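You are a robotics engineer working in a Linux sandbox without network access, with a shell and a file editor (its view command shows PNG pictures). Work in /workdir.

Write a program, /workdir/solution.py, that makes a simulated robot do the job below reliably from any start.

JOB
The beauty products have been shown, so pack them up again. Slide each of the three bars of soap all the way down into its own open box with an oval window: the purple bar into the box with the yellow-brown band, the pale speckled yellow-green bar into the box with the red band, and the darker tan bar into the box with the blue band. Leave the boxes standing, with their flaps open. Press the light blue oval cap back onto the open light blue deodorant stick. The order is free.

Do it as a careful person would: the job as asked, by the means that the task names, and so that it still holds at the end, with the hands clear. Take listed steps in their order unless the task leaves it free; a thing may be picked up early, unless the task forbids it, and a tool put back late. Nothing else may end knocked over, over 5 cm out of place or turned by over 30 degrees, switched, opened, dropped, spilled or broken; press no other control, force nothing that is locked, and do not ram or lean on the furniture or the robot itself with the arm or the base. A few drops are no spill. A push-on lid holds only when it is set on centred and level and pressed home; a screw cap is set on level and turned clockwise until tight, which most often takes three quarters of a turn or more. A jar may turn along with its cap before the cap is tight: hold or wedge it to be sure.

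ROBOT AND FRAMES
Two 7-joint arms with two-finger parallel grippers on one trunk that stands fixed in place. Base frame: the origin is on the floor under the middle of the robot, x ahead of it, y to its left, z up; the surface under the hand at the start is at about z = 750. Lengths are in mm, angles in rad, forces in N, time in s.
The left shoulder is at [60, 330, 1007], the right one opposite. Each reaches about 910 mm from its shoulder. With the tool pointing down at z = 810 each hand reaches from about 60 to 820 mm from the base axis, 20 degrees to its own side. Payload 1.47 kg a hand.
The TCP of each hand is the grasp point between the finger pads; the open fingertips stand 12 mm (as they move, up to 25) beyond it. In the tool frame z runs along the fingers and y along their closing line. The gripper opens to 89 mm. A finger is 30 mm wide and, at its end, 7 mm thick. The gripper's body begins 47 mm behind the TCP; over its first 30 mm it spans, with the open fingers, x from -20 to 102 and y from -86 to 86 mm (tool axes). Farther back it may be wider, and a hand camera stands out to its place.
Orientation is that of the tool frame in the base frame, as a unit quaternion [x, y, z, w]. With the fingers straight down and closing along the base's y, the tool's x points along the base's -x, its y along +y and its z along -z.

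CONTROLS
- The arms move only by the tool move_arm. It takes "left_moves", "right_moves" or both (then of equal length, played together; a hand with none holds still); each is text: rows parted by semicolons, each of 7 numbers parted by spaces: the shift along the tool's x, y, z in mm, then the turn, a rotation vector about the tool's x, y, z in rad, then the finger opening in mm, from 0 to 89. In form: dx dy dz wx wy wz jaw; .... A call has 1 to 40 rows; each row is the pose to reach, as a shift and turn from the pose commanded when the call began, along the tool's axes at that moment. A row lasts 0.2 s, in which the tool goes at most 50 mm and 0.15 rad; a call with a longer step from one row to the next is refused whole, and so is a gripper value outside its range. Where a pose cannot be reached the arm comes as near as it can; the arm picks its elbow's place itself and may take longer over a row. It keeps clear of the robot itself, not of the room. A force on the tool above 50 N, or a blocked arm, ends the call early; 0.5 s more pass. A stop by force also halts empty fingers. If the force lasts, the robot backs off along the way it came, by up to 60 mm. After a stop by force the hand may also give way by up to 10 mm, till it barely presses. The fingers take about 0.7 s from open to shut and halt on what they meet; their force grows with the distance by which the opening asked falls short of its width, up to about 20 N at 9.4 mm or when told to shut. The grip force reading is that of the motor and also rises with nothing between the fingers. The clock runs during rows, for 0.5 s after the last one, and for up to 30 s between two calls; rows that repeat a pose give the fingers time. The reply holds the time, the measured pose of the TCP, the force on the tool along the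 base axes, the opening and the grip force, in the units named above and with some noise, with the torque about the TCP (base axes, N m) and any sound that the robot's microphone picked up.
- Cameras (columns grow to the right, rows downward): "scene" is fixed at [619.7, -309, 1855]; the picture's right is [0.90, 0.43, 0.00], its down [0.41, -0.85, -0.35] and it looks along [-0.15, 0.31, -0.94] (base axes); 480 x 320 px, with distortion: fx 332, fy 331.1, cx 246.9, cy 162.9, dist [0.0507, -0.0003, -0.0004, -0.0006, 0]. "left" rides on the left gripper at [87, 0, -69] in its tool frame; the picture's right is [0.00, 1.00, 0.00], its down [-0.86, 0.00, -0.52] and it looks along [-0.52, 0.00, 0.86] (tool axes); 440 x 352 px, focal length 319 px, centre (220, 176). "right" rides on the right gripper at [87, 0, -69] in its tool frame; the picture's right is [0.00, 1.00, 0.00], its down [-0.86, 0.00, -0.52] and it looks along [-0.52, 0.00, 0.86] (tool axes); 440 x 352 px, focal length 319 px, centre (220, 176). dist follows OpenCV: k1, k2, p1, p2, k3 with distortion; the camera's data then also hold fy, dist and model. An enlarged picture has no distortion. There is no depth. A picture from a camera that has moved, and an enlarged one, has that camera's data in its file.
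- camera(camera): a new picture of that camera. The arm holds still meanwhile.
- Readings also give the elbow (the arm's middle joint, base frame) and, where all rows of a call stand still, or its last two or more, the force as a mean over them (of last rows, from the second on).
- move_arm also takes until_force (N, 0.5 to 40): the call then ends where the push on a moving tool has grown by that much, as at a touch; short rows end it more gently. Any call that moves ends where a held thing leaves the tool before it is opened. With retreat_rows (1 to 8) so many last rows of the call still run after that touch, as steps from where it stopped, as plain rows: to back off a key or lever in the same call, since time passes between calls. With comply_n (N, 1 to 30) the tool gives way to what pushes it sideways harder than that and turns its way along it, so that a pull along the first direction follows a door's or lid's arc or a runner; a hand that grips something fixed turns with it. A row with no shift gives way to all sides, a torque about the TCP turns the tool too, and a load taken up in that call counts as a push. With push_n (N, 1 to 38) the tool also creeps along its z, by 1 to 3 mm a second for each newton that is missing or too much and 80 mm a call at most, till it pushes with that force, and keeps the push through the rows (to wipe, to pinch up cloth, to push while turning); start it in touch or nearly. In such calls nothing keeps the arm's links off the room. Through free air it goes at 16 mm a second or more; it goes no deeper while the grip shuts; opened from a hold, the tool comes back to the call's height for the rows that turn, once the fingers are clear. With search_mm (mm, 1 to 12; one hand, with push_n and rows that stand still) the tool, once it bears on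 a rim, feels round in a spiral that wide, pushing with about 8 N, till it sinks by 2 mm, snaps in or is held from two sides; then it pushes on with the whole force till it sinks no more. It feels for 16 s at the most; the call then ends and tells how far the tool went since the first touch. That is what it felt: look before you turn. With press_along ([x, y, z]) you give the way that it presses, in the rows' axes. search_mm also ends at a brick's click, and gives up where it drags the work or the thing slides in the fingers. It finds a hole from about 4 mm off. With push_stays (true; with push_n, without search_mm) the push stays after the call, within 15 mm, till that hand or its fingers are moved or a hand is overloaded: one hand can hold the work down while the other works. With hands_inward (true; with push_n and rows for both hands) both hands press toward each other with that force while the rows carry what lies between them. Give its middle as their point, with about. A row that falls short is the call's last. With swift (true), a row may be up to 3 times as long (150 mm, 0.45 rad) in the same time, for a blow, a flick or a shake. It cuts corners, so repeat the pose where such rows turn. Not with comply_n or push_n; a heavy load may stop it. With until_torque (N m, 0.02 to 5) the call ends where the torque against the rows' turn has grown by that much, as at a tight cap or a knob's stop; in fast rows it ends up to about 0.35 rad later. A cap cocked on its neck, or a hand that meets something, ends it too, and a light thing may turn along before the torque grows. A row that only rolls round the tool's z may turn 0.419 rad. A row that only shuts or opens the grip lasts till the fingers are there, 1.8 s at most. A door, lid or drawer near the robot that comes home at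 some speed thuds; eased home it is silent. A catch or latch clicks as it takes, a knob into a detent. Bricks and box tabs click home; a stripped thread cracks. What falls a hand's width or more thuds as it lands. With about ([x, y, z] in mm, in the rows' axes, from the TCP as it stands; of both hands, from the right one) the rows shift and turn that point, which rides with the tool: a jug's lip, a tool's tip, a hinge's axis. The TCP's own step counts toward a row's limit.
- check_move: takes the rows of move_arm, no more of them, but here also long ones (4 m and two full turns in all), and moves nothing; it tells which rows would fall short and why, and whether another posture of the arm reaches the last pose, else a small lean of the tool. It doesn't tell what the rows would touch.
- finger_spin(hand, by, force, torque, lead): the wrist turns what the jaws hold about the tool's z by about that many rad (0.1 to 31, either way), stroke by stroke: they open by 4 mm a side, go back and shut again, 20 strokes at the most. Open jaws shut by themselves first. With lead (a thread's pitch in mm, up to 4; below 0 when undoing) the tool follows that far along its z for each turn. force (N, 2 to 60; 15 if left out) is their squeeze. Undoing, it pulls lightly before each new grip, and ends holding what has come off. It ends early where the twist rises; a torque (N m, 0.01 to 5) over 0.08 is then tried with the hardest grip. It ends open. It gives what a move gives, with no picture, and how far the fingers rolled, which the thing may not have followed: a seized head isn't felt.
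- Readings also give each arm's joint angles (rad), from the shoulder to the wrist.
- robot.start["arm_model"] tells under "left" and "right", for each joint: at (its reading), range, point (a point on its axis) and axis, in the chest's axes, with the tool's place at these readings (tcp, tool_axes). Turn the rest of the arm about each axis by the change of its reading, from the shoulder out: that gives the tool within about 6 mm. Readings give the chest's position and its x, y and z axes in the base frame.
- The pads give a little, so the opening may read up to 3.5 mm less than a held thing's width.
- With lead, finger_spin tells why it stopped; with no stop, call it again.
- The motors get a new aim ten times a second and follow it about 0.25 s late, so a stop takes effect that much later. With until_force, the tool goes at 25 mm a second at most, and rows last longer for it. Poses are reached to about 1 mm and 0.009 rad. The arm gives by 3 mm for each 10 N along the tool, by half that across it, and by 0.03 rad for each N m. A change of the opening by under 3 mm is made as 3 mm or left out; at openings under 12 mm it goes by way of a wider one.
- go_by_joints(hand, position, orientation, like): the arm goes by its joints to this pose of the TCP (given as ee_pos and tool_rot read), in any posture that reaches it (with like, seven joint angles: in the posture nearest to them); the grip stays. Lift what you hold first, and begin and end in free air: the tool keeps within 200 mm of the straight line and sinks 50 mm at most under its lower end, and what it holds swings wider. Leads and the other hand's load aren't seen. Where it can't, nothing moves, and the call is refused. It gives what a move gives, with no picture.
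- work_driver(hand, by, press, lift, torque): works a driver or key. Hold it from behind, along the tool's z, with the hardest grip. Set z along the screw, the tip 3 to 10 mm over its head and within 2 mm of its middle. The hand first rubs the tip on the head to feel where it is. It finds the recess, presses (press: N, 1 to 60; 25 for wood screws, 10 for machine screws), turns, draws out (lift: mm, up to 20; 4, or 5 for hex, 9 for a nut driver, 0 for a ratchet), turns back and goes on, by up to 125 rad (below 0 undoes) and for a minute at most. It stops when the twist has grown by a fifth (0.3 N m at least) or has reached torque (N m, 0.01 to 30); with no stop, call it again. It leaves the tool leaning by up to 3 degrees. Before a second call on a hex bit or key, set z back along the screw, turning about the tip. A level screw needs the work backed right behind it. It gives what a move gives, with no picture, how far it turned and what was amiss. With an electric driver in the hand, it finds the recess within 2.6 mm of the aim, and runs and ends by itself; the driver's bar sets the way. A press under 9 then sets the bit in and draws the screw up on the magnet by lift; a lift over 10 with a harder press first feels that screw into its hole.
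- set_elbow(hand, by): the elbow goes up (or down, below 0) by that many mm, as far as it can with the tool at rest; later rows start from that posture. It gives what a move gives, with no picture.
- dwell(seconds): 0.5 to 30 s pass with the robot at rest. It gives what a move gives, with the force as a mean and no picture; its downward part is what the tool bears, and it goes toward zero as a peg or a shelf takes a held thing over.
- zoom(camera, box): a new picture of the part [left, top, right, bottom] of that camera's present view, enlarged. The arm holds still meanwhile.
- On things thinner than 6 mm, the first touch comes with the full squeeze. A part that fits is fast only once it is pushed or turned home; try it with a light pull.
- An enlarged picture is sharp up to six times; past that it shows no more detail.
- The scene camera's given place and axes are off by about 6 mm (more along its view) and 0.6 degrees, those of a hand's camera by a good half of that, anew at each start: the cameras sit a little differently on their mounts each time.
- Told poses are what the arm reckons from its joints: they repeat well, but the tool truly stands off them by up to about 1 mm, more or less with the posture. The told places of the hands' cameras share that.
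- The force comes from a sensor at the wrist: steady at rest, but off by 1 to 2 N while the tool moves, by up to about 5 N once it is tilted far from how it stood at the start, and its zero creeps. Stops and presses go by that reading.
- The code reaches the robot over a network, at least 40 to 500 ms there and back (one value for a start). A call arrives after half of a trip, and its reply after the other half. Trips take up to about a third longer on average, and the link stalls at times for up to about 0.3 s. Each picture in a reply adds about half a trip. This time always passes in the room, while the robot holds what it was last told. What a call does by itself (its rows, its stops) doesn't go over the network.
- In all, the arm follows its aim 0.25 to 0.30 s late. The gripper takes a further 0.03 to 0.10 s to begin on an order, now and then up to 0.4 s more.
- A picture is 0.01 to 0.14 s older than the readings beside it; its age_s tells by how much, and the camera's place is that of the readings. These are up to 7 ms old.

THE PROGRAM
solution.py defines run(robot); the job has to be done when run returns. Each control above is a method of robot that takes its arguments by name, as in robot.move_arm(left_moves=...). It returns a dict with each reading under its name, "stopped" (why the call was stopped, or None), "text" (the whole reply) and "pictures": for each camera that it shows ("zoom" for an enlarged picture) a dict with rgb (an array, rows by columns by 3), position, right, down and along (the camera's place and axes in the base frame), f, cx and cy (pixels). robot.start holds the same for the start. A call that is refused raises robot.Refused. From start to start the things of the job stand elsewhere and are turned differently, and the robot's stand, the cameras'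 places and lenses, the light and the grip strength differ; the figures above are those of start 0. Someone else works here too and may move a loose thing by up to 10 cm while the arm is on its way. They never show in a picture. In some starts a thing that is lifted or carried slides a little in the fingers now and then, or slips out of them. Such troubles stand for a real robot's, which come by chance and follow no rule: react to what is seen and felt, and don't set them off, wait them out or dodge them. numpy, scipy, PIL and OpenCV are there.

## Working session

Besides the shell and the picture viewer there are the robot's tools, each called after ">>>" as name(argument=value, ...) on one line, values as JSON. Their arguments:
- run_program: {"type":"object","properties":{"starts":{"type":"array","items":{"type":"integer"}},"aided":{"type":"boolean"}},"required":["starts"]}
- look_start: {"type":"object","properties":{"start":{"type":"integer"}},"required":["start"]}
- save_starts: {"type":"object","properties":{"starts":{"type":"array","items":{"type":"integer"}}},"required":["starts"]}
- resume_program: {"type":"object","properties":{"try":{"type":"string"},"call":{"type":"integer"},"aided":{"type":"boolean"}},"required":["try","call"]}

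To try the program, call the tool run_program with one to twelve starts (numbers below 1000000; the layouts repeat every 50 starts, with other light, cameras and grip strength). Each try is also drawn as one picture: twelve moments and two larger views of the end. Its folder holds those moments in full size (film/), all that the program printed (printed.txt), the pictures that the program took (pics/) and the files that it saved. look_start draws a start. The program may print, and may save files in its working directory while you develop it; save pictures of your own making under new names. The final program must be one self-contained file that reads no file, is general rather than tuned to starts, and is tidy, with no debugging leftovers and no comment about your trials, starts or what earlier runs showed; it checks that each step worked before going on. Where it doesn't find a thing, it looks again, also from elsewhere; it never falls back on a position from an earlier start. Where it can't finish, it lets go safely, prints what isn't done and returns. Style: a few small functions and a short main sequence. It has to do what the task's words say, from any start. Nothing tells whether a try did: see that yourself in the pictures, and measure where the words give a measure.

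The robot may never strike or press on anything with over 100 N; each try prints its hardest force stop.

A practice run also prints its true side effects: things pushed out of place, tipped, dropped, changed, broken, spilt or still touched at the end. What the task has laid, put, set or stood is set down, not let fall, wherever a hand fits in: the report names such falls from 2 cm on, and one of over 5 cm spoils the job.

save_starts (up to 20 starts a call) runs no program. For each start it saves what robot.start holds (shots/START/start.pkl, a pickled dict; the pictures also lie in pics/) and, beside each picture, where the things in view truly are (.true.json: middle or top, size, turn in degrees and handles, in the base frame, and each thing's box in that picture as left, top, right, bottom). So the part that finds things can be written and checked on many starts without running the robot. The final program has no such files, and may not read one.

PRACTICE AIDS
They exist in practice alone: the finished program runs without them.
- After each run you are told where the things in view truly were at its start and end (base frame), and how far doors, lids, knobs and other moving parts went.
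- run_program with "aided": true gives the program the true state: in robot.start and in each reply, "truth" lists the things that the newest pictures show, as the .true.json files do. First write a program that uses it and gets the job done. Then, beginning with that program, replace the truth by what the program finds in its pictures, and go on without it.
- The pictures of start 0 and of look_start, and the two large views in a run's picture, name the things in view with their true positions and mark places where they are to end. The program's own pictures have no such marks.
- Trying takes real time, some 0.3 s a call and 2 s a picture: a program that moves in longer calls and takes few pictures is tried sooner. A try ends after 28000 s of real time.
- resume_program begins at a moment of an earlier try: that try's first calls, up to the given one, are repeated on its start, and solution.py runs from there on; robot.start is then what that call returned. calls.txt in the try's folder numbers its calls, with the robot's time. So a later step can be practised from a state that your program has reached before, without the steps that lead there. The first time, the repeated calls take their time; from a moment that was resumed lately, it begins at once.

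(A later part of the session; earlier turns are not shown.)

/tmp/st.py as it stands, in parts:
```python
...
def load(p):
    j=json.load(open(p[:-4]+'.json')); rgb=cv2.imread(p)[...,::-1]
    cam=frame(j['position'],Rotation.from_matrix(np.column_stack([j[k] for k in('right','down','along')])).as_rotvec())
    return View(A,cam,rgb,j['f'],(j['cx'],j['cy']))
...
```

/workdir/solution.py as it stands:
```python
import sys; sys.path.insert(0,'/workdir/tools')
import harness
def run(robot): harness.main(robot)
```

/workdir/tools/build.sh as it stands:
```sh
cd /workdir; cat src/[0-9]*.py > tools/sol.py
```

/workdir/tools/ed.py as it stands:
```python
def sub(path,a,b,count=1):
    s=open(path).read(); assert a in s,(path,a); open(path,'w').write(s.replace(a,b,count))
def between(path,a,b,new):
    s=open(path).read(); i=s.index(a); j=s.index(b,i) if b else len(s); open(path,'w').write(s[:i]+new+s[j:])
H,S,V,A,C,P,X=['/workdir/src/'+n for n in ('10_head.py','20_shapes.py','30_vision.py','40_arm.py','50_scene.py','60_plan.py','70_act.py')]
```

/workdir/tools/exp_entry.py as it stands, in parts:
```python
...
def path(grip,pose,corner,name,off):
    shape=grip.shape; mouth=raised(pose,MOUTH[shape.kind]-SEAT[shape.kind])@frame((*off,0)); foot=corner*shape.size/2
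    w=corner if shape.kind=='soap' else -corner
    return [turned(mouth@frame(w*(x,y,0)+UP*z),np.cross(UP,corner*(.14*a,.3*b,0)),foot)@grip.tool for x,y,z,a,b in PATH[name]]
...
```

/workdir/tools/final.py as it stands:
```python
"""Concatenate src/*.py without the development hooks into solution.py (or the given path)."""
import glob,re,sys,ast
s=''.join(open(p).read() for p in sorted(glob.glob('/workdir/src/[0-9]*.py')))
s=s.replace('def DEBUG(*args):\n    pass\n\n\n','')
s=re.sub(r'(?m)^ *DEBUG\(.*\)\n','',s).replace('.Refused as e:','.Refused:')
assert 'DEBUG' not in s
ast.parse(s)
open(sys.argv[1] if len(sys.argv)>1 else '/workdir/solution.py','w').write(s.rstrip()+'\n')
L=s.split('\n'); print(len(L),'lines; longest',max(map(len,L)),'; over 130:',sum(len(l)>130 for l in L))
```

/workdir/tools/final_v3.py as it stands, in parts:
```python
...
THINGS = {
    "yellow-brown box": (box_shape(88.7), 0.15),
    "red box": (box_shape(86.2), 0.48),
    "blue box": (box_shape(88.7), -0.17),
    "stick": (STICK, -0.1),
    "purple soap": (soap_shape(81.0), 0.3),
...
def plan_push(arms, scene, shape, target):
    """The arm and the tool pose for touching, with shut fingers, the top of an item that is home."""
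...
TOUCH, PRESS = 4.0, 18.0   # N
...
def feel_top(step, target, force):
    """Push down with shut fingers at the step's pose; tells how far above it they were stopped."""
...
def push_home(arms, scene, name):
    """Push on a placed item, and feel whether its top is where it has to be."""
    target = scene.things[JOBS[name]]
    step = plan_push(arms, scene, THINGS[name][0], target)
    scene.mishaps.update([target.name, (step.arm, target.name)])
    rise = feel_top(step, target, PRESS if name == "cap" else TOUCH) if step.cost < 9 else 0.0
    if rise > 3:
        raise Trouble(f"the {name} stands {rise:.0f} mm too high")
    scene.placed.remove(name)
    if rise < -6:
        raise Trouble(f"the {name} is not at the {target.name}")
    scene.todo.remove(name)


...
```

```bash
cd /workdir; python tools/summ.py 047_start6344 | cut -c1-200; grep -E "cap" runs/047_start6344/dbg.txt | cut -c1-190 | head -20; python - <<'E'
import pickle,numpy as np
L=pickle.load(open('/workdir/runs/047_start6344/log.pkl','rb'))
last={}
for i,(n,a,r) in enumerate(L):
    for t in r.get('truth',[]):
        if 'centre' in t:
            c=np.array(t['centre'])
            if t['name'] in last and np.abs(c-last[t['name']][1]).max()>=1 and 'soap' not in t['name']: print(i,t['name'],last[t['name']],c,t.get('yaw'))
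            last[t['name']]=(i,c,t.get('yaw'))
E
```

```text
047_start6344 t695 ferr 2.0 -.14/.98 .14/.93 .45/.72 .29/1.01 .01/1.01 -.05/.99 .3/1.0 .01/1.01 .03/.98  low 0.75@50 
 96 spe:rT0(0.0+0.1) !111 
 163 pur:lT30(0.2+0.1) slid@179 e[-0.4 -0.2 -0.4] in-0 p[-0.7] 
 195 tan:rT45(0.2+0.4) held0.70@219 e[0.9 1.1 0.4] in-0 p[-0.4] 
 234 spe:rE0(0.3+0.3) held0.50@242 slid@245 e[-0.8 -0.5 -2.3] in-1 p[-0.3] 
 262 cap:rE15(0.4+0.5) check0.45@267 !267 
 267 cap:lE15(0.3+0.5) held0.77@289 e[-0.8 -0.5 -1.1] in-0 psnap p[-0.]
92 t204 cpu68 inspect l thing 1 1.01 seen 1.00 [ 0.8   1.4  -3.62  0.4  -0.06 -0.63]  vs deodorant cap [-0.4  0.6 -3.8] dyaw -0.2 tilt 0
95 t209 cpu69 inspect l thing 1 1.01 seen 1.00 [-3.23 -2.58 -3.88 -0.38  0.7   0.03]  vs deodorant cap [ 1.9 -2.4 -4.1] dyaw -0.1 tilt 0
96 t209 cpu69 tint cap -0.2 -4.1 1.01
96 t209 cpu69 found cap  vs deodorant cap [ 0.9 -0.9 -0.2] dyaw -0.1 tilt 0
262 t618 cpu213 plan cap:rE15(0.4+0.5)
265 t626 cpu213 locate r cap 0.98 seen 1.00 [ 0.24  0.4  -3.09  0.08  0.01  0.11]  vs deodorant cap [ 0.5 -0.6 -3.3] dyaw -0.0 tilt 0
265 t626 cpu213 located  vs deodorant cap [ 1.5 -0.7 -0.2] dyaw 0.3 tilt 0
267 t628 cpu213 check r cap 0.45 seen 1.00 [ 0.04 -0.06 -0.02  0.   -0.   -0.02]  vs deodorant cap [ 1.5 -0.6 -0.2] dyaw 0.2 tilt 0
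267 t628 cpu213 SAY the cap has been moved
267 t628 cpu216 plan cap:lE15(0.3+0.5)
275 t644 cpu216 locate l cap 1.00 seen 1.00 [ 0.85  1.22 -2.01  0.05  0.   -0.35]  vs deodorant cap [ 0.3  0.2 -2.2] dyaw -0.1 tilt 0
275 t644 cpu216 located  vs deodorant cap [ 1.   0.2 -0.2] dyaw -0.2 tilt 0
277 t646 cpu216 check l cap 0.90 seen 1.00 [-0.06  0.06 -0.05  0.01  0.   -0.01]  vs deodorant cap [ 0.9  0.2 -0.2] dyaw -0.2 tilt 0
280 t652 cpu216 held 0.87 [ 0.05  1.31 -1.79  0.1   0.   -0.11] belief  vs deodorant cap [ 0.5 -0.5 -0.6] dyaw 0.1 tilt 0
286 t661 cpu217 held 0.83 [-0.01  0.17 -0.18  0.    0.01  0.09] belief  vs deodorant cap [ 0.4  0.5 -1.5] dyaw 0.3 tilt 0
289 t664 cpu218 held 0.77 [ 0.02  0.2  -0.11  0.09  0.    0.03] belief  vs deodorant cap [ 0.4 -0.1 -1.1] dyaw -0.3 tilt 12
55 perfume vial (51, array([ 521., -257.,  758.]), -93.0) [ 524. -370.  758.] -95.0
56 perfume vial (55, array([ 524., -370.,  758.]), -95.0) [ 521. -257.  758.] -93.0
56 perfume vial (56, array([ 521., -257.,  758.]), -93.0) [ 524. -370.  758.] -95.0
57 perfume vial (56, array([ 524., -370.,  758.]), -95.0) [ 521. -257.  758.] -93.0
57 perfume vial (57, array([ 521., -257.,  758.]), -93.0) [ 524. -370.  758.] -95.0
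58 perfume vial (57, array([ 524., -370.,  758.]), -95.0) [ 521. -257.  758.] -93.0
58 perfume vial (58, array([ 521., -257.,  758.]), -93.0) [ 524. -370.  758.] -95.0
59 perfume vial (58, array([ 524., -370.,  758.]), -95.0) [ 521. -257.  758.] -93.0
81 perfume vial (59, array([ 521., -257.,  758.]), -93.0) [ 524. -370.  758.] -95.0
81 perfume vial (81, array([ 524., -370.,  758.]), -95.0) [ 521. -257.  758.] -93.0
100 perfume vial (84, array([ 521., -257.,  758.]), -93.0) [ 524. -370.  758.] -95.0
100 perfume vial (100, array([ 524., -370.,  758.]), -95.0) [ 521. -257.  758.] -93.0
101 perfume vial (101, array([ 521., -257.,  758.]), -93.0) [ 524. -370.  758.] -95.0
101 perfume cap (84, array([ 565., -259.,  758.]), -93.0) [ 568. -373.  758.] -95.0
102 perfume vial (101, array([ 524., -370.,  758.]), -95.0) [ 521. -257.  758.] -93.0
102 perfume vial (102, array([ 521., -257.,  758.]), -93.0) [ 524. -370.  758.] -95.0
103 perfume vial (102, array([ 524., -370.,  758.]), -95.0) [ 521. -257.  758.] -93.0
103 perfume vial (103, array([ 521., -257.,  758.]), -93.0) [ 524. -370.  758.] -95.0
104 perfume vial (103, array([ 524., -370.,  758.]), -95.0) [ 521. -257.  758.] -93.0
104 perfume vial (104, array([ 521., -257.,  758.]), -93.0) [ 524. -370.  758.] -95.0
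105 perfume vial (104, array([ 524., -370.,  758.]), -95.0) [ 521. -257.  758.] -93.0
105 perfume vial (105, array([ 521., -257.,  758.]), -93.0) [ 524. -370.  758.] -95.0
106 perfume vial (105, array([ 524., -370.,  758.]), -95.0) [ 521. -257.  758.] -93.0
106 perfume vial (106, array([ 521., -257.,  758.]), -93.0) [ 524. -370.  758.] -95.0
107 perfume vial (106, array([ 524., -370.,  758.]), -95.0) [ 521. -257.  758.] -93.0
107 perfume vial (107, array([ 521., -257.,  758.]), -93.0) [ 524. -370.  758.] -95.0
108 perfume vial (107, array([ 524., -370.,  758.]), -95.0) [ 521. -257.  758.] -93.0
108 perfume vial (108, array([ 521., -257.,  758.]), -93.0) [ 524. -370.  758.] -95.0
109 perfume vial (108, array([ 524., -370.,  758.]), -95.0) [ 521. -257.  758.] -93.0
109 perfume vial (109, array([ 521., -257.,  758.]), -93.0) [ 524. -370.  758.] -95.0
110 perfume vial (109, array([ 524., -370.,  758.]), -95.0) [ 521. -257.  758.] -93.0
110 perfume vial (110, array([ 521., -257.,  758.]), -93.0) [ 524. -370.  758.] -95.0
111 perfume vial (110, array([ 524., -370.,  758.]), -95.0) [ 521. -257.  758.] -93.0
113 perfume vial (113, array([ 521., -257.,  758.]), -93.0) [ 524. -370.  758.] -95.0
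141 perfume vial (140, array([ 524., -370.,  758.]), -95.0) [ 521. -257.  758.] -93.0
141 perfume cap (113, array([ 568., -373.,  758.]), -95.0) [ 565. -259.  758.] -93.0
141 perfume vial (141, array([ 521., -257.,  758.]), -93.0) [ 524. -370.  758.] -95.0
145 perfume vial (141, array([ 524., -370.,  758.]), -95.0) [ 521. -257.  758.] -93.0
145 perfume vial (145, array([ 521., -257.,  758.]), -93.0) [ 524. -370.  758.] -95.0
146 perfume vial (145, array([ 524., -370.,  758.]), -95.0) [ 521. -257.  758.] -93.0
146 perfume vial (146, array([ 521., -257.,  758.]), -93.0) [ 524. -370.  758.] -95.0
166 perfume vial (148, array([ 524., -370.,  758.]), -95.0) [ 521. -257.  758.] -93.0
166 perfume vial (166, array([ 521., -257.,  758.]), -93.0) [ 524. -370.  758.] -95.0
167 perfume vial (166, array([ 524., -370.,  758.]), -95.0) [ 521. -257.  758.] -93.0
167 perfume vial (167, array([ 521., -257.,  758.]), -93.0) [ 524. -370.  758.] -95.0
168 perfume vial (167, array([ 524., -370.,  758.]), -95.0) [ 521. -257.  758.] -93.0
168 perfume vial (168, array([ 521., -257.,  758.]), -93.0) [ 524. -370.  758.] -95.0
169 perfume vial (168, array([ 524., -370.,  758.]), -95.0) [ 521. -257.  758.] -93.0
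169 perfume vial (169, array([ 521., -257.,  758.]), -93.0) [ 524. -370.  758.] -95.0
170 perfume vial (169, array([ 524., -370.,  758.]), -95.0) [ 521. -257.  758.] -93.0
170 perfume vial (170, array([ 521., -257.,  758.]), -93.0) [ 524. -370.  758.] -95.0
171 perfume vial (170, array([ 524., -370.,  758.]), -95.0) [ 521. -257.  758.] -93.0
171 perfume vial (171, array([ 521., -257.,  758.]), -93.0) [ 524. -370.  758.] -95.0
172 perfume vial (171, array([ 524., -370.,  758.]), -95.0) [ 521. -257.  758.] -93.0
172 perfume vial (172, array([ 521., -257.,  758.]), -93.0) [ 524. -370.  758.] -95.0
173 perfume vial (172, array([ 524., -370.,  758.]), -95.0) [ 521. -257.  758.] -93.0
173 perfume vial (173, array([ 521., -257.,  758.]), -93.0) [ 524. -370.  758.] -95.0
174 perfume vial (173, array([ 524., -370.,  758.]), -95.0) [ 521. -257.  758.] -93.0
200 perfume vial (175, array([ 521., -257.,  758.]), -93.0) [ 524. -370.  758.] -95.0
200 perfume vial (200, array([ 524., -370.,  758.]), -95.0) [ 521. -257.  758.] -93.0
201 perfume vial (201, array([ 521., -257.,  758.]), -93.0) [ 524. -370.  758.] -95.0
236 perfume vial (201, array([ 524., -370.,  758.]), -95.0) [ 521. -257.  758.] -93.0
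271 perfume vial (270, array([ 521., -257.,  758.]), -93.0) [ 524. -370.  758.] -95.0
271 perfume vial (271, array([ 524., -370.,  758.]), -95.0) [ 521. -257.  758.] -93.0
279 deodorant cap (278, array([470., 190., 767.]), -90.0) [470. 191. 767.] -90.0
281 deodorant cap (280, array([470., 191., 767.]), -90.0) [469. 191. 809.] -90.0
282 deodorant cap (281, array([469., 191., 809.]), -90.0) [469. 190. 902.] -90.0
283 deodorant cap (282, array([469., 190., 902.]), -90.0) [457. 147. 902.] -112.0
284 deodorant cap (283, array([457., 147., 902.]), -112.0) [561.  82. 902.] -144.0
285 deodorant cap (284, array([561.,  82., 902.]), -144.0) [664.  15. 902.] -177.0
286 deodorant cap (285, array([664.,  15., 902.]), -177.0) [665.  15. 903.] -177.0
287 deodorant cap (286, array([665.,  15., 903.]), -177.0) [664.  15. 902.] -177.0
288 deodorant cap (287, array([664.,  15., 902.]), -177.0) [659. -33. 884.] -177.0
289 deodorant cap (288, array([659., -33., 884.]), -177.0) [660. -32. 885.] -177.0
291 deodorant cap (290, array([660., -32., 885.]), -177.0) [668. -33. 850.] -177.0
292 deodorant stick (291, array([668., -33., 802.]), 3.0) [669. -34. 803.] 3.0
292 deodorant cap (291, array([668., -33., 850.]), -177.0) [669. -34. 846.] -177.0
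293 deodorant stick (292, array([669., -34., 803.]), 3.0) [669. -33. 802.] 3.0
293 deodorant cap (292, array([669., -34., 846.]), -177.0) [669. -33. 846.] -177.0
301 deodorant stick (300, array([669., -33., 802.]), 3.0) [670. -34. 803.] 3.0
301 deodorant cap (300, array([669., -33., 846.]), -177.0) [670. -35. 847.] -177.0
302 deodorant stick (301, array([670., -34., 803.]), 3.0) [669. -33. 802.] 3.0
302 deodorant cap (301, array([670., -35., 847.]), -177.0) [669. -33. 846.] -177.0
```

```bash
cd /workdir; python - <<'E'
import sys; sys.path.insert(0,'tools')
from ed import *
sub(X,'''    step = plan_push(arms, scene, THINGS[name][0], target)
    scene.mishaps.update([target.name, (step.arm, target.name)])
    rise = feel_top(step, target, PRESS if name == "cap" else TOUCH) if step.cost < 9 else 0.0
''','''    step, rise = plan_push(arms, scene, THINGS[name][0], target), 0.0
    scene.mishaps.update([target.name, (step.arm, target.name)])
    if step.cost < 9:
        rise = feel_top(step, target, PRESS if name == "cap" else TOUCH)
    else:
        print(f"the {name} is at the {target.name}, but there is no room to feel whether it is all the way down")
''')
E
sh tools/build.sh; python tools/final.py; cp solution.py tools/final_v4.py; diff tools/final_v3.py solution.py
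```

```text
1272 lines; longest 119 ; over 130: 0
1193c1193
<     step = plan_push(arms, scene, THINGS[name][0], target)
---
>     step, rise = plan_push(arms, scene, THINGS[name][0], target), 0.0
1195c1195,1198
<     rise = feel_top(step, target, PRESS if name == "cap" else TOUCH) if step.cost < 9 else 0.0
---
>     if step.cost < 9:
>         rise = feel_top(step, target, PRESS if name == "cap" else TOUCH)
>     else:
>         print(f"the {name} is at the {target.name}, but there is no room to feel whether it is all the way down")
```

>>> run_program(starts=[8149,8118,8134,8140,8132,8112,8127,8148,8116,8102,8120,8135])

```text
start 8149: the program ran to its end; ended at 615 s after 251 calls; force stops 0; side effects: none; picture: runs/048_start8149/film.png
truly, at the start (base frame, mm): lavender soap middle [301.0, -250.0, 778.0], turned -179.0 degrees; lavender soap box top [409.0, 90.0, 752.0], turned -4.0 degrees; mint soap middle [387.0, -401.0, 778.0], turned 173.0 degrees; mint soap box top [584.0, 30.0, 752.0], turned -37.0 degrees; oatmeal soap middle [326.0, -72.0, 778.0], turned -3.0 degrees; deodorant stick middle [691.0, 4.0, 802.0], turned -129.0 degrees; lavender soap box flap middle [411.0, 121.0, 823.0], turned to 160.0 degrees (shut 0.0, open 160.0); oatmeal soap box flap middle [590.0, 135.0, 823.0], turned to 160.0 degrees (shut 0.0, open 160.0); lavender soap box middle [409.0, 90.0, 783.0], turned -4.0 degrees; deodorant cap middle [520.0, 190.0, 767.0], turned -90.0 degrees; mint soap box flap middle [602.0, 55.0, 823.0], turned to 160.0 degrees (shut 0.0, open 160.0); oatmeal soap box middle [610.0, 159.0, 783.0], turned 141.0 degrees; mint soap box middle [584.0, 30.0, 783.0], turned -37.0 degrees; body butter jar lid middle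 [667.0, 260.0, 808.0], turned -76.0 degrees; perfume vial middle [571.0, -257.0, 758.0], turned -93.0 degrees; perfume sample box flap middle [573.0, -311.0, 759.0], turned to 0.0 degrees (shut 0.0, open 160.0)
truly, at the end (base frame, mm): lavender soap middle [408.0, 87.0, 780.0], turned 177.0 degrees; mint soap middle [583.0, 29.0, 780.0], turned -36.0 degrees; mint soap box top [582.0, 29.0, 752.0], turned -36.0 degrees; oatmeal soap middle [608.0, 158.0, 780.0], turned -35.0 degrees; oatmeal soap box top [609.0, 158.0, 752.0], turned 144.0 degrees; deodorant stick middle [692.0, 4.0, 802.0], turned -129.0 degrees
truly, parts that move: lavender soap box flap turns from 0 (shut) to 160 (open) degrees: 160 at the start, 160 to 160 on the way, 160 at the end; oatmeal soap box flap turns from 0 (shut) to 160 (open) degrees: 160 at the start, 160 to 160 on the way, 160 at the end; mint soap box flap turns from 0 (shut) to 160 (open) degrees: 160 at the start, 160 to 160 on the way, 160 at the end; perfume sample box flap turns from 0 (shut) to 160 (open) degrees: 0 at the start, 0 to 0 on the way, 0 at the end; yellow cage hook turns from 0 (shut) to 80 (open) degrees: -0 at the start, -0 to -0 on the way, -0 at the end; face oil box flap turns from 0 (shut) to 160 (open) degrees: -0 at the start, -0 to -0 on the way, -0 at the end; mirror head turns from 0 (shut) to 35 (open) degrees: 0 at the start, 0 to 0 on the way, 0 at the end; face sponge box flap turns from 0 (shut) to 160 (open) degrees: -0 at the start, -0 to -0 on the way, -0 at the end
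the cap would not go to the stick in this grip

start 8118: the program ran to its end; ended at 568 s after 254 calls; force stops 0; side effects: none; picture: runs/048_start8118/film.png
truly, at the start (base frame, mm): lavender soap middle [411.0, -132.0, 778.0], turned -120.0 degrees; lavender soap box top [539.0, -46.0, 752.0], turned -93.0 degrees; mint soap middle [336.0, -21.0, 778.0], turned 133.0 degrees; mint soap box top [885.0, -41.0, 752.0], turned -41.0 degrees; oatmeal soap middle [409.0, 337.0, 778.0], turned -62.0 degrees; oatmeal soap box top [486.0, 104.0, 752.0], turned -158.0 degrees; deodorant stick middle [781.0, 39.0, 802.0], turned -62.0 degrees; oatmeal soap box flap middle [498.0, 75.0, 823.0], turned to 160.0 degrees (shut 0.0, open 160.0); oatmeal soap box middle [486.0, 104.0, 783.0], turned -158.0 degrees; deodorant cap middle [570.0, 240.0, 767.0], turned -90.0 degrees; lavender soap box flap middle [570.0, -48.0, 823.0], turned to 160.0 degrees (shut 0.0, open 160.0); lavender soap box middle [539.0, -46.0, 783.0], turned -93.0 degrees; body butter jar lid middle [717.0, 310.0, 808.0], turned -76.0 degrees; body butter jar middle [717.0, 310.0, 780.0], turned -76.0 degrees; perfume vial middle [621.0, -207.0, 758.0], turned -93.0 degrees; perfume sample box flap middle [623.0, -261.0, 759.0], turned to 0.0 degrees (shut 0.0, open 160.0)
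truly, at the end (base frame, mm): lavender soap middle [537.0, -46.0, 780.0], turned -92.0 degrees; mint soap middle [884.0, -41.0, 780.0], turned 139.0 degrees; oatmeal soap middle [486.0, 105.0, 780.0], turned 22.0 degrees; oatmeal soap box top [484.0, 105.0, 752.0], turned -158.0 degrees; deodorant stick middle [782.0, 39.0, 802.0], turned -62.0 degrees
truly, parts that move: oatmeal soap box flap turns from 0 (shut) to 160 (open) degrees: 160 at the start, 160 to 160 on the way, 160 at the end; lavender soap box flap turns from 0 (shut) to 160 (open) degrees: 160 at the start, 160 to 160 on the way, 160 at the end; perfume sample box flap turns from 0 (shut) to 160 (open) degrees: 0 at the start, 0 to 0 on the way, 0 at the end; yellow cage hook turns from 0 (shut) to 80 (open) degrees: -0 at the start, -0 to -0 on the way, -0 at the end; yellow cage lid turns from 0 (shut) to 105 (open) degrees: -0 at the start, -0 to -0 on the way, -0 at the end; face sponge box flap turns from 0 (shut) to 160 (open) degrees: -0 at the start, -0 to -0 on the way, -0 at the end; face oil box flap turns from 0 (shut) to 160 (open) degrees: -0 at the start, -0 to -0 on the way, -0 at the end; black cage lid turns from 0 (shut) to 105 (open) degrees: -0 at the start, -0 to -0 on the way, -0 at the end

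start 8134: the program ran to its end; ended at 552 s after 272 calls; force stops 0; side effects: none; picture: runs/048_start8134/film.png
truly, at the start (base frame, mm): lavender soap middle [829.0, 356.0, 778.0], turned 144.0 degrees; lavender soap box top [627.0, 351.0, 752.0], turned -70.0 degrees; mint soap middle [920.0, 531.0, 778.0], turned 157.0 degrees; mint soap box top [773.0, 644.0, 752.0], turned -69.0 degrees; oatmeal soap middle [810.0, 82.0, 778.0], turned 81.0 degrees; oatmeal soap box top [575.0, 250.0, 752.0], turned 143.0 degrees; deodorant stick middle [228.0, 245.0, 802.0], turned 150.0 degrees; body brush middle [305.0, 410.0, 773.0], turned 96.0 degrees; face oil box flap middle [422.0, 229.0, 844.0], turned to -0.0 degrees (shut 0.0, open 160.0); foundation cap middle [463.0, 111.0, 820.0], turned 99.0 degrees; primer tube middle [462.0, 69.0, 804.0], turned -79.0 degrees; lipstick cap middle [418.0, 14.0, 797.0], turned 93.0 degrees; hair slide middle [340.0, 542.0, 752.0], turned 78.0 degrees; face sponge middle [443.0, 533.0, 765.0]; face oil box middle [422.0, 229.0, 796.0], turned 99.0 degrees; brush hanging loop middle [322.0, 245.0, 756.0]
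truly, at the end (base frame, mm): lavender soap middle [627.0, 350.0, 780.0], turned 109.0 degrees; lavender soap box top [628.0, 349.0, 752.0], turned -70.0 degrees; mint soap middle [769.0, 645.0, 780.0], turned 110.0 degrees; mint soap box top [769.0, 644.0, 752.0], turned -69.0 degrees; oatmeal soap middle [577.0, 250.0, 780.0], turned 143.0 degrees; deodorant stick middle [230.0, 246.0, 802.0], turned 150.0 degrees; mirror head middle [465.0, -420.0, 950.0], turned to 0.0 degrees (shut 0.0, open 35.0); face sponge box flap middle [515.0, 597.0, 854.0], turned to -0.0 degrees (shut 0.0, open 160.0); silk hydrangea bunch middle [517.0, 868.0, 876.0], turned 90.0 degrees; face sponge box middle [518.0, 598.0, 809.0], turned 100.0 degrees
truly, parts that move: face oil box flap turns from 0 (shut) to 160 (open) degrees: -0 at the start, -0 to -0 on the way, -0 at the end; mirror head turns from 0 (shut) to 35 (open) degrees: 0 at the start, 0 to 0 on the way, 0 at the end; face sponge box flap turns from 0 (shut) to 160 (open) degrees: -0 at the start, -0 to -0 on the way, -0 at the end; oatmeal soap box flap turns from 0 (shut) to 160 (open) degrees: 160 at the start, 160 to 160 on the way, 160 at the end; lavender soap box flap turns from 0 (shut) to 160 (open) degrees: 160 at the start, 160 to 160 on the way, 160 at the end; diffuser gift box flap turns from 0 (shut) to 160 (open) degrees: -0 at the start, -0 to -0 on the way, -0 at the end; mint soap box flap turns from 0 (shut) to 160 (open) degrees: 160 at the start, 160 to 160 on the way, 160 at the end; citrus perfume spray head slides from 0 (shut) to 2 (open) mm: -0 at the start, -0 to -0 on the way, -0 at the end
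the speckled soap is at the red box, but there is no room to feel whether it is all the way down

start 8140: the program ran to its end; ended at 705 s after 369 calls; force stops 0; side effects: none; picture: runs/048_start8140/film.png
truly, at the start (base frame, mm): lavender soap middle [289.0, -180.0, 778.0], turned 88.0 degrees; lavender soap box top [518.0, 95.0, 752.0], turned 151.0 degrees; mint soap middle [430.0, -224.0, 778.0], turned 90.0 degrees; mint soap box top [782.0, 47.0, 752.0], turned 132.0 degrees; oatmeal soap middle [429.0, 284.0, 778.0], turned -110.0 degrees; oatmeal soap box top [567.0, 236.0, 752.0], turned 90.0 degrees; deodorant stick middle [716.0, -37.0, 802.0], turned 19.0 degrees; oatmeal soap box flap middle [536.0, 236.0, 823.0], turned to 160.0 degrees (shut 0.0, open 160.0); lavender soap box flap middle [503.0, 68.0, 823.0], turned to 160.0 degrees (shut 0.0, open 160.0); lavender soap box middle [518.0, 95.0, 783.0], turned 151.0 degrees; deodorant cap middle [520.0, 240.0, 767.0], turned -90.0 degrees; oatmeal soap box middle [567.0, 236.0, 783.0], turned 90.0 degrees; perfume vial middle [571.0, -207.0, 758.0], turned -93.0 degrees; perfume sample box flap middle [573.0, -261.0, 759.0], turned to 0.0 degrees (shut 0.0, open 160.0); body butter jar lid middle [667.0, 310.0, 808.0], turned -76.0 degrees; perfume cap middle [615.0, -209.0, 758.0], turned -93.0 degrees
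truly, at the end (base frame, mm): lavender soap middle [517.0, 95.0, 780.0], turned 151.0 degrees; lavender soap box top [515.0, 95.0, 752.0], turned 151.0 degrees; mint soap middle [780.0, 46.0, 780.0], turned 133.0 degrees; mint soap box top [781.0, 47.0, 752.0], turned 133.0 degrees; oatmeal soap middle [568.0, 236.0, 780.0], turned 90.0 degrees; deodorant stick middle [717.0, -37.0, 802.0], turned 19.0 degrees
truly, parts that move: oatmeal soap box flap turns from 0 (shut) to 160 (open) degrees: 160 at the start, 160 to 160 on the way, 160 at the end; lavender soap box flap turns from 0 (shut) to 160 (open) degrees: 160 at the start, 160 to 160 on the way, 160 at the end; perfume sample box flap turns from 0 (shut) to 160 (open) degrees: 0 at the start, 0 to 0 on the way, 0 at the end; yellow cage lid turns from 0 (shut) to 105 (open) degrees: -0 at the start, -0 to -0 on the way, -0 at the end; yellow cage hook turns from 0 (shut) to 80 (open) degrees: -0 at the start, -0 to -0 on the way, -0 at the end; mint soap box flap turns from 0 (shut) to 160 (open) degrees: 160 at the start, 160 to 160 on the way, 160 at the end; face oil box flap turns from 0 (shut) to 160 (open) degrees: -0 at the start, -0 to -0 on the way, -0 at the end; face sponge box flap turns from 0 (shut) to 160 (open) degrees: -0 at the start, -0 to -0 on the way, -0 at the end

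start 8132: the program ran to its end; ended at 502 s after 226 calls; force stops 0; side effects: none; picture: runs/048_start8132/film.png
truly, at the start (base frame, mm): lavender soap middle [350.0, -257.0, 778.0], turned 104.0 degrees; lavender soap box top [542.0, -53.0, 752.0], turned -91.0 degrees; mint soap middle [418.0, -430.0, 778.0], turned 28.0 degrees; mint soap box top [758.0, 25.0, 752.0], turned 135.0 degrees; oatmeal soap middle [376.0, -71.0, 778.0], turned -97.0 degrees; oatmeal soap box top [440.0, 99.0, 752.0], turned -27.0 degrees; deodorant stick middle [593.0, 184.0, 802.0], turned 81.0 degrees; oatmeal soap box flap middle [454.0, 127.0, 823.0], turned to 160.0 degrees (shut 0.0, open 160.0); oatmeal soap box middle [440.0, 99.0, 783.0], turned -27.0 degrees; lavender soap box flap middle [573.0, -54.0, 823.0], turned to 160.0 degrees (shut 0.0, open 160.0); perfume vial middle [571.0, -257.0, 758.0], turned -93.0 degrees; deodorant cap middle [520.0, 190.0, 767.0], turned -90.0 degrees; perfume sample box flap middle [573.0, -311.0, 759.0], turned to 0.0 degrees (shut 0.0, open 160.0); lavender soap box middle [542.0, -53.0, 783.0], turned -91.0 degrees; yellow cage hook middle [556.0, -444.0, 813.0], turned to -0.0 degrees (shut 0.0, open 80.0); yellow cage lid middle [595.0, -448.0, 835.0], turned to -0.0 degrees (shut 0.0, open 105.0)
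truly, at the end (base frame, mm): lavender soap middle [541.0, -54.0, 780.0], turned 89.0 degrees; mint soap middle [755.0, 21.0, 780.0], turned 131.0 degrees; oatmeal soap middle [437.0, 99.0, 780.0], turned -27.0 degrees; oatmeal soap box top [438.0, 100.0, 752.0], turned -27.0 degrees; deodorant stick middle [593.0, 184.0, 802.0], turned 81.0 degrees
truly, parts that move: oatmeal soap box flap turns from 0 (shut) to 160 (open) degrees: 160 at the start, 160 to 160 on the way, 160 at the end; lavender soap box flap turns from 0 (shut) to 160 (open) degrees: 160 at the start, 160 to 160 on the way, 160 at the end; perfume sample box flap turns from 0 (shut) to 160 (open) degrees: 0 at the start, 0 to 0 on the way, 0 at the end; yellow cage hook turns from 0 (shut) to 80 (open) degrees: -0 at the start, -0 to -0 on the way, -0 at the end; yellow cage lid turns from 0 (shut) to 105 (open) degrees: -0 at the start, -0 to -0 on the way, -0 at the end; black cage lid turns from 0 (shut) to 105 (open) degrees: -0 at the start, -0 to -0 on the way, -0 at the end; mint soap box flap turns from 0 (shut) to 160 (open) degrees: 160 at the start, 159.9 to 160 on the way, 160 at the end; face oil box flap turns from 0 (shut) to 160 (open) degrees: -0 at the start, -0 to -0 on the way, -0 at the end

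start 8112: the program ran to its end; ended at 610 s after 304 calls; force stops 0; side effects: none; picture: runs/048_start8112/film.png
truly, at the start (base frame, mm): lavender soap middle [473.0, 87.0, 778.0], turned -129.0 degrees; lavender soap box top [690.0, -129.0, 752.0], turned -7.0 degrees; mint soap middle [356.0, -253.0, 778.0], turned 171.0 degrees; mint soap box top [516.0, -125.0, 752.0], turned -35.0 degrees; oatmeal soap middle [289.0, -13.0, 778.0], turned -20.0 degrees; oatmeal soap box top [671.0, 97.0, 752.0], turned 97.0 degrees; deodorant stick middle [901.0, 194.0, 802.0], turned 38.0 degrees; mint soap box flap middle [534.0, -100.0, 823.0], turned to 160.0 degrees (shut 0.0, open 160.0); mint soap box middle [516.0, -125.0, 783.0], turned -35.0 degrees; deodorant cap middle [520.0, 190.0, 767.0], turned -90.0 degrees; perfume vial middle [571.0, -257.0, 758.0], turned -93.0 degrees; lavender soap box flap middle [694.0, -98.0, 823.0], turned to 160.0 degrees (shut 0.0, open 160.0); oatmeal soap box flap middle [640.0, 93.0, 823.0], turned to 160.0 degrees (shut 0.0, open 160.0); perfume sample box flap middle [573.0, -311.0, 759.0], turned to 0.0 degrees (shut 0.0, open 160.0); perfume cap middle [615.0, -259.0, 758.0], turned -93.0 degrees; body butter jar lid middle [667.0, 260.0, 808.0], turned -76.0 degrees
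truly, at the end (base frame, mm): lavender soap middle [690.0, -130.0, 780.0], turned 173.0 degrees; lavender soap box top [689.0, -131.0, 752.0], turned -7.0 degrees; mint soap middle [515.0, -128.0, 780.0], turned 145.0 degrees; mint soap box top [514.0, -126.0, 752.0], turned -35.0 degrees; oatmeal soap middle [671.0, 98.0, 780.0], turned -84.0 degrees; oatmeal soap box top [671.0, 98.0, 752.0], turned 97.0 degrees; deodorant stick middle [902.0, 194.0, 802.0], turned 39.0 degrees
truly, parts that move: mint soap box flap turns from 0 (shut) to 160 (open) degrees: 160 at the start, 160 to 160 on the way, 160 at the end; lavender soap box flap turns from 0 (shut) to 160 (open) degrees: 160 at the start, 160 to 160 on the way, 160 at the end; oatmeal soap box flap turns from 0 (shut) to 160 (open) degrees: 160 at the start, 160 to 160 on the way, 160 at the end; perfume sample box flap turns from 0 (shut) to 160 (open) degrees: 0 at the start, 0 to 0 on the way, 0 at the end; yellow cage lid turns from 0 (shut) to 105 (open) degrees: -0 at the start, -0 to -0 on the way, -0 at the end; black cage lid turns from 0 (shut) to 105 (open) degrees: -0 at the start, -0 to -0 on the way, -0 at the end; face oil box flap turns from 0 (shut) to 160 (open) degrees: -0 at the start, -0 to -0 on the way, -0 at the end; mirror head turns from 0 (shut) to 35 (open) degrees: 0 at the start, 0 to 0 on the way, 0 at the end
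the tan soap would not go to the blue box in this grip

start 8127: the program ran to its end; ended at 957 s after 431 calls; force stops 0; side effects: none; picture: runs/048_start8127/film.png
truly, at the start (base frame, mm): lavender soap middle [480.0, 191.0, 778.0], turned 79.0 degrees; lavender soap box top [570.0, -204.0, 752.0], turned -3.0 degrees; mint soap middle [356.0, -387.0, 778.0], turned -121.0 degrees; mint soap box top [759.0, -40.0, 752.0], turned -118.0 degrees; oatmeal soap middle [358.0, 279.0, 778.0], turned -23.0 degrees; oatmeal soap box top [631.0, 92.0, 752.0], turned -56.0 degrees; deodorant stick middle [925.0, 231.0, 802.0], turned 145.0 degrees; lavender soap box flap middle [572.0, -173.0, 823.0], turned to 160.0 degrees (shut 0.0, open 160.0); lavender soap box middle [570.0, -204.0, 783.0], turned -3.0 degrees; perfume vial middle [621.0, -257.0, 758.0], turned -93.0 degrees; deodorant cap middle [570.0, 190.0, 767.0], turned -90.0 degrees; oatmeal soap box flap middle [657.0, 109.0, 823.0], turned to 160.0 degrees (shut 0.0, open 160.0); perfume cap middle [665.0, -259.0, 758.0], turned -93.0 degrees; citrus perfume spray head middle [668.0, -259.0, 758.0], slid to -0.0 (shut 0.0, open 2.0); oatmeal soap box middle [631.0, 92.0, 783.0], turned -56.0 degrees; perfume sample box flap middle [623.0, -311.0, 759.0], turned to 0.0 degrees (shut 0.0, open 160.0)
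truly, at the end (base frame, mm): lavender soap middle [570.0, -205.0, 780.0], turned -4.0 degrees; mint soap middle [757.0, -39.0, 780.0], turned 61.0 degrees; oatmeal soap middle [630.0, 91.0, 780.0], turned -56.0 degrees; deodorant stick middle [926.0, 230.0, 802.0], turned 144.0 degrees
truly, parts that move: lavender soap box flap turns from 0 (shut) to 160 (open) degrees: 160 at the start, 160 to 160 on the way, 160 at the end; oatmeal soap box flap turns from 0 (shut) to 160 (open) degrees: 160 at the start, 160 to 160 on the way, 160 at the end; citrus perfume spray head slides from 0 (shut) to 2 (open) mm: -0 at the start, -0 to -0 on the way, -0 at the end; perfume sample box flap turns from 0 (shut) to 160 (open) degrees: 0 at the start, 0 to 0 on the way, 0 at the end; face sponge box flap turns from 0 (shut) to 160 (open) degrees: -0 at the start, -0 to -0 on the way, -0 at the end; yellow cage lid turns from 0 (shut) to 105 (open) degrees: -0 at the start, -0 to -0 on the way, -0 at the end; mint soap box flap turns from 0 (shut) to 160 (open) degrees: 160 at the start, 160 to 160 on the way, 160 at the end; face oil box flap turns from 0 (shut) to 160 (open) degrees: -0 at the start, -0 to -0 on the way, -0 at the end
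the tan soap has slipped out of the fingers
the purple soap has slipped out of the fingers
the purple soap has slipped out of the fingers

start 8148: the program ran to its end; ended at 577 s after 262 calls; force stops 0; side effects: none; picture: runs/048_start8148/film.png
truly, at the start (base frame, mm): lavender soap middle [385.0, -156.0, 778.0], turned -84.0 degrees; lavender soap box top [636.0, 224.0, 752.0], turned 74.0 degrees; mint soap middle [524.0, -107.0, 778.0], turned 96.0 degrees; mint soap box top [562.0, 91.0, 752.0], turned 0.0 degrees; oatmeal soap middle [326.0, 282.0, 778.0], turned -104.0 degrees; oatmeal soap box top [657.0, -27.0, 752.0], turned 89.0 degrees; deodorant stick middle [800.0, 113.0, 802.0], turned -169.0 degrees; lavender soap box flap middle [606.0, 233.0, 823.0], turned to 160.0 degrees (shut 0.0, open 160.0); deodorant cap middle [570.0, 240.0, 767.0], turned -90.0 degrees; body butter jar lid middle [717.0, 310.0, 808.0], turned -76.0 degrees; lavender soap box middle [636.0, 224.0, 783.0], turned 74.0 degrees; mint soap box flap middle [562.0, 122.0, 823.0], turned to 160.0 degrees (shut 0.0, open 160.0); oatmeal soap box flap middle [626.0, -27.0, 823.0], turned to 160.0 degrees (shut 0.0, open 160.0); body butter jar middle [717.0, 310.0, 780.0], turned -76.0 degrees; mint soap box middle [562.0, 91.0, 783.0], turned 0.0 degrees; perfume vial middle [621.0, -207.0, 758.0], turned -93.0 degrees
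truly, at the end (base frame, mm): lavender soap middle [636.0, 224.0, 780.0], turned 76.0 degrees; mint soap middle [562.0, 90.0, 780.0], turned -180.0 degrees; mint soap box top [561.0, 91.0, 752.0], turned 0.0 degrees; oatmeal soap middle [657.0, -27.0, 780.0], turned 90.0 degrees; deodorant stick middle [801.0, 113.0, 802.0], turned -169.0 degrees
truly, parts that move: lavender soap box flap turns from 0 (shut) to 160 (open) degrees: 160 at the start, 160 to 160 on the way, 160 at the end; mint soap box flap turns from 0 (shut) to 160 (open) degrees: 160 at the start, 160 to 160 on the way, 160 at the end; oatmeal soap box flap turns from 0 (shut) to 160 (open) degrees: 160 at the start, 160 to 160 on the way, 160 at the end; face sponge box flap turns from 0 (shut) to 160 (open) degrees: -0 at the start, -0 to -0 on the way, -0 at the end; face oil box flap turns from 0 (shut) to 160 (open) degrees: -0 at the start, -0 to -0 on the way, -0 at the end; black cage lid turns from 0 (shut) to 105 (open) degrees: -0 at the start, -0 to -0 on the way, -0 at the end; yellow cage lid turns from 0 (shut) to 105 (open) degrees: -0 at the start, -0 to -0 on the way, -0 at the end; diffuser gift box flap turns from 0 (shut) to 160 (open) degrees: -0 at the start, -0 to -0 on the way, -0 at the end

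start 8116: the program ran to its end; ended at 889 s after 377 calls; force stops 0; side effects: none; picture: runs/048_start8116/film.png
truly, at the start (base frame, mm): lavender soap middle [411.0, -91.0, 778.0], turned -122.0 degrees; lavender soap box top [725.0, -58.0, 752.0], turned 54.0 degrees; mint soap middle [329.0, -265.0, 778.0], turned -73.0 degrees; mint soap box top [479.0, -290.0, 752.0], turned -84.0 degrees; oatmeal soap middle [431.0, 132.0, 778.0], turned 130.0 degrees; oatmeal soap box top [492.0, -100.0, 752.0], turned -113.0 degrees; deodorant stick middle [814.0, -17.0, 802.0], turned 148.0 degrees; deodorant cap middle [520.0, 190.0, 767.0], turned -90.0 degrees; mint soap box flap middle [510.0, -287.0, 823.0], turned to 160.0 degrees (shut 0.0, open 160.0); oatmeal soap box flap middle [520.0, -112.0, 823.0], turned to 160.0 degrees (shut 0.0, open 160.0); mint soap box middle [479.0, -290.0, 783.0], turned -84.0 degrees; body butter jar lid middle [667.0, 260.0, 808.0], turned -76.0 degrees; oatmeal soap box middle [492.0, -100.0, 783.0], turned -113.0 degrees; body butter jar middle [667.0, 260.0, 780.0], turned -76.0 degrees; perfume vial middle [571.0, -257.0, 758.0], turned -93.0 degrees; lavender soap box flap middle [700.0, -40.0, 823.0], turned to 160.0 degrees (shut 0.0, open 160.0)
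truly, at the end (base frame, mm): lavender soap middle [725.0, -57.0, 780.0], turned -126.0 degrees; mint soap middle [478.0, -289.0, 780.0], turned -84.0 degrees; oatmeal soap middle [490.0, -102.0, 780.0], turned 67.0 degrees; deodorant stick middle [814.0, -17.0, 802.0], turned 148.0 degrees
truly, parts that move: mint soap box flap turns from 0 (shut) to 160 (open) degrees: 160 at the start, 160 to 160 on the way, 160 at the end; oatmeal soap box flap turns from 0 (shut) to 160 (open) degrees: 160 at the start, 160 to 160 on the way, 160 at the end; lavender soap box flap turns from 0 (shut) to 160 (open) degrees: 160 at the start, 160 to 160 on the way, 160 at the end; yellow cage hook turns from 0 (shut) to 80 (open) degrees: -0 at the start, -0 to -0 on the way, -0 at the end; yellow cage lid turns from 0 (shut) to 105 (open) degrees: -0 at the start, -0 to -0 on the way, -0 at the end; face oil box flap turns from 0 (shut) to 160 (open) degrees: -0 at the start, -0 to -0 on the way, -0 at the end; mirror head turns from 0 (shut) to 35 (open) degrees: 0 at the start, 0 to 0 on the way, 0 at the end; face sponge box flap turns from 0 (shut) to 160 (open) degrees: -0 at the start, -0 to -0 on the way, -0 at the end
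the purple soap has slipped out of the fingers
the tan soap caught on the blue box
the speckled soap has slipped out of the fingers

start 8102: the program ran to its end; ended at 479 s after 237 calls; force stops 0; side effects: none; picture: runs/048_start8102/film.png
truly, at the start (base frame, mm): lavender soap middle [259.0, -61.0, 778.0], turned -104.0 degrees; lavender soap box top [715.0, -34.0, 752.0], turned 169.0 degrees; mint soap middle [333.0, -90.0, 778.0], turned 99.0 degrees; mint soap box top [596.0, -175.0, 752.0], turned 136.0 degrees; oatmeal soap middle [470.0, -91.0, 778.0], turned 107.0 degrees; oatmeal soap box top [526.0, 90.0, 752.0], turned -80.0 degrees; deodorant stick middle [778.0, -91.0, 802.0], turned -6.0 degrees; oatmeal soap box flap middle [557.0, 95.0, 823.0], turned to 160.0 degrees (shut 0.0, open 160.0); oatmeal soap box middle [526.0, 90.0, 783.0], turned -80.0 degrees; deodorant cap middle [520.0, 190.0, 767.0], turned -90.0 degrees; mint soap box flap middle [574.0, -197.0, 823.0], turned to 160.0 degrees (shut 0.0, open 160.0); body butter jar lid middle [667.0, 260.0, 808.0], turned -76.0 degrees; perfume vial middle [571.0, -257.0, 758.0], turned -93.0 degrees; mint soap box middle [596.0, -175.0, 783.0], turned 136.0 degrees; yellow cage hook middle [556.0, -444.0, 813.0], turned to -0.0 degrees (shut 0.0, open 80.0); perfume sample box flap middle [573.0, -311.0, 759.0], turned to 0.0 degrees (shut 0.0, open 160.0)
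truly, at the end (base frame, mm): lavender soap middle [712.0, -37.0, 780.0], turned 170.0 degrees; mint soap middle [597.0, -174.0, 780.0], turned 136.0 degrees; oatmeal soap middle [518.0, 89.0, 780.0], turned 99.0 degrees; oatmeal soap box top [519.0, 89.0, 752.0], turned -81.0 degrees; deodorant stick middle [778.0, -91.0, 802.0], turned -6.0 degrees
truly, parts that move: oatmeal soap box flap turns from 0 (shut) to 160 (open) degrees: 160 at the start, 160 to 160 on the way, 160 at the end; mint soap box flap turns from 0 (shut) to 160 (open) degrees: 160 at the start, 160 to 160 on the way, 160 at the end; yellow cage hook turns from 0 (shut) to 80 (open) degrees: -0 at the start, -0 to -0 on the way, -0 at the end; perfume sample box flap turns from 0 (shut) to 160 (open) degrees: 0 at the start, 0 to 0 on the way, 0 at the end; yellow cage lid turns from 0 (shut) to 105 (open) degrees: -0 at the start, -0 to -0 on the way, -0 at the end; lavender soap box flap turns from 0 (shut) to 160 (open) degrees: 160 at the start, 160 to 160 on the way, 160 at the end; face oil box flap turns from 0 (shut) to 160 (open) degrees: -0 at the start, -0 to -0 on the way, -0 at the end; mirror head turns from 0 (shut) to 35 (open) degrees: 0 at the start, 0 to 0 on the way, 0 at the end

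start 8120: the program ran to its end; ended at 717 s after 283 calls; force stops 0; side effects: none; picture: runs/048_start8120/film.png
truly, at the start (base frame, mm): lavender soap middle [845.0, 457.0, 778.0], turned -139.0 degrees; lavender soap box top [582.0, 491.0, 752.0], turned -99.0 degrees; mint soap middle [834.0, 602.0, 778.0], turned 139.0 degrees; mint soap box top [409.0, 450.0, 752.0], turned 98.0 degrees; oatmeal soap middle [879.0, 16.0, 778.0], turned 29.0 degrees; oatmeal soap box top [733.0, 460.0, 752.0], turned -111.0 degrees; deodorant stick middle [237.0, 218.0, 802.0], turned -54.0 degrees; foundation cap middle [463.0, 111.0, 820.0], turned 99.0 degrees; primer tube middle [462.0, 69.0, 804.0], turned -79.0 degrees; lipstick cap middle [418.0, 14.0, 797.0], turned 93.0 degrees; oil dropper middle [450.0, 191.0, 802.0], turned 104.0 degrees; foundation bottle middle [463.0, 111.0, 788.0], turned 99.0 degrees; face oil box flap middle [422.0, 229.0, 844.0], turned to -0.0 degrees (shut 0.0, open 160.0); body butter jar lid middle [583.0, 90.0, 808.0], turned 104.0 degrees; lipstick middle [418.0, 14.0, 781.0], turned 93.0 degrees; primer cap middle [463.0, 69.0, 762.0], turned -79.0 degrees
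truly, at the end (base frame, mm): lavender soap middle [582.0, 492.0, 780.0], turned -99.0 degrees; mint soap middle [410.0, 450.0, 780.0], turned 97.0 degrees; oatmeal soap middle [732.0, 461.0, 780.0], turned 69.0 degrees; deodorant stick middle [238.0, 218.0, 802.0], turned -53.0 degrees; mirror head middle [465.0, -420.0, 950.0], turned to 0.0 degrees (shut 0.0, open 35.0); face sponge box flap middle [515.0, 597.0, 854.0], turned to -0.0 degrees (shut 0.0, open 160.0); silk hydrangea bunch middle [517.0, 869.0, 876.0], turned 90.0 degrees; mint soap box flap middle [380.0, 447.0, 823.0], turned to 160.0 degrees (shut 0.0, open 160.0); diffuser gift box flap middle [295.0, 851.0, 881.0], turned to -0.0 degrees (shut 0.0, open 160.0); face sponge box middle [518.0, 598.0, 809.0], turned 100.0 degrees
truly, parts that move: face oil box flap turns from 0 (shut) to 160 (open) degrees: -0 at the start, -0 to -0 on the way, -0 at the end; mint soap box flap turns from 0 (shut) to 160 (open) degrees: 160 at the start, 160 to 160 on the way, 160 at the end; face sponge box flap turns from 0 (shut) to 160 (open) degrees: -0 at the start, -0 to -0 on the way, -0 at the end; mirror head turns from 0 (shut) to 35 (open) degrees: 0 at the start, 0 to 0 on the way, 0 at the end; lavender soap box flap turns from 0 (shut) to 160 (open) degrees: 160 at the start, 160 to 160 on the way, 160 at the end; oatmeal soap box flap turns from 0 (shut) to 160 (open) degrees: 160 at the start, 160 to 160 on the way, 160 at the end; diffuser gift box flap turns from 0 (shut) to 160 (open) degrees: -0 at the start, -0 to -0 on the way, -0 at the end; zip case lid turns from 0 (shut) to 115 (open) degrees: -0 at the start, -0 to -0 on the way, -0 at the end

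start 8135: the program ran to its end; ended at 711 s after 319 calls; force stops 0; side effects: none; picture: runs/048_start8135/film.png
truly, at the start (base frame, mm): lavender soap middle [935.0, 214.0, 778.0], turned 100.0 degrees; lavender soap box top [418.0, 463.0, 752.0], turned 155.0 degrees; mint soap middle [799.0, 337.0, 778.0], turned 171.0 degrees; mint soap box top [705.0, 396.0, 752.0], turned 98.0 degrees; oatmeal soap middle [813.0, 223.0, 778.0], turned 122.0 degrees; oatmeal soap box top [613.0, 462.0, 752.0], turned 84.0 degrees; deodorant stick middle [247.0, 219.0, 802.0], turned -97.0 degrees; foundation cap middle [463.0, 111.0, 820.0], turned 99.0 degrees; primer tube middle [462.0, 69.0, 804.0], turned -79.0 degrees; body butter jar lid middle [583.0, 90.0, 808.0], turned 104.0 degrees; lipstick cap middle [418.0, 14.0, 797.0], turned 93.0 degrees; lavender soap box flap middle [405.0, 435.0, 823.0], turned to 160.0 degrees (shut 0.0, open 160.0); face sponge box flap middle [515.0, 597.0, 854.0], turned to -0.0 degrees (shut 0.0, open 160.0); cleansing balm jar lid middle [428.0, -78.0, 787.0], turned 77.0 degrees; body butter jar middle [583.0, 90.0, 780.0], turned 104.0 degrees; foundation bottle middle [463.0, 111.0, 788.0], turned 99.0 degrees
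truly, at the end (base frame, mm): lavender soap middle [418.0, 465.0, 780.0], turned -24.0 degrees; mint soap middle [706.0, 397.0, 780.0], turned -81.0 degrees; mint soap box top [705.0, 398.0, 752.0], turned 99.0 degrees; oatmeal soap middle [613.0, 463.0, 780.0], turned -97.0 degrees; mirror head middle [465.0, -420.0, 950.0], turned to 0.0 degrees (shut 0.0, open 35.0); face sponge box flap middle [515.0, 597.0, 854.0], turned to -0.0 degrees (shut 0.0, open 160.0); silk hydrangea bunch middle [517.0, 868.0, 876.0], turned 90.0 degrees; lavender soap box flap middle [406.0, 435.0, 823.0], turned to 159.9 degrees (shut 0.0, open 160.0); face sponge box middle [518.0, 598.0, 809.0], turned 100.0 degrees
truly, parts that move: lavender soap box flap turns from 0 (shut) to 160 (open) degrees: 160 at the start, 159.9 to 160 on the way, 159.9 at the end; face sponge box flap turns from 0 (shut) to 160 (open) degrees: -0 at the start, -0 to -0 on the way, -0 at the end; oatmeal soap box flap turns from 0 (shut) to 160 (open) degrees: 160 at the start, 160 to 160 on the way, 160 at the end; mirror head turns from 0 (shut) to 35 (open) degrees: 0 at the start, 0 to 0 on the way, 0 at the end; face oil box flap turns from 0 (shut) to 160 (open) degrees: -0 at the start, -0 to -0 on the way, -0 at the end; mint soap box flap turns from 0 (shut) to 160 (open) degrees: 160 at the start, 159.9 to 160 on the way, 159.9 at the end; diffuser gift box flap turns from 0 (shut) to 160 (open) degrees: -0 at the start, -0 to -0 on the way, -0 at the end; face brush head turns from 0 (shut) to 360 (open) degrees: 0 at the start, 0 to 0 on the way, 0 at the end
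the speckled soap has slipped out of the fingers
```

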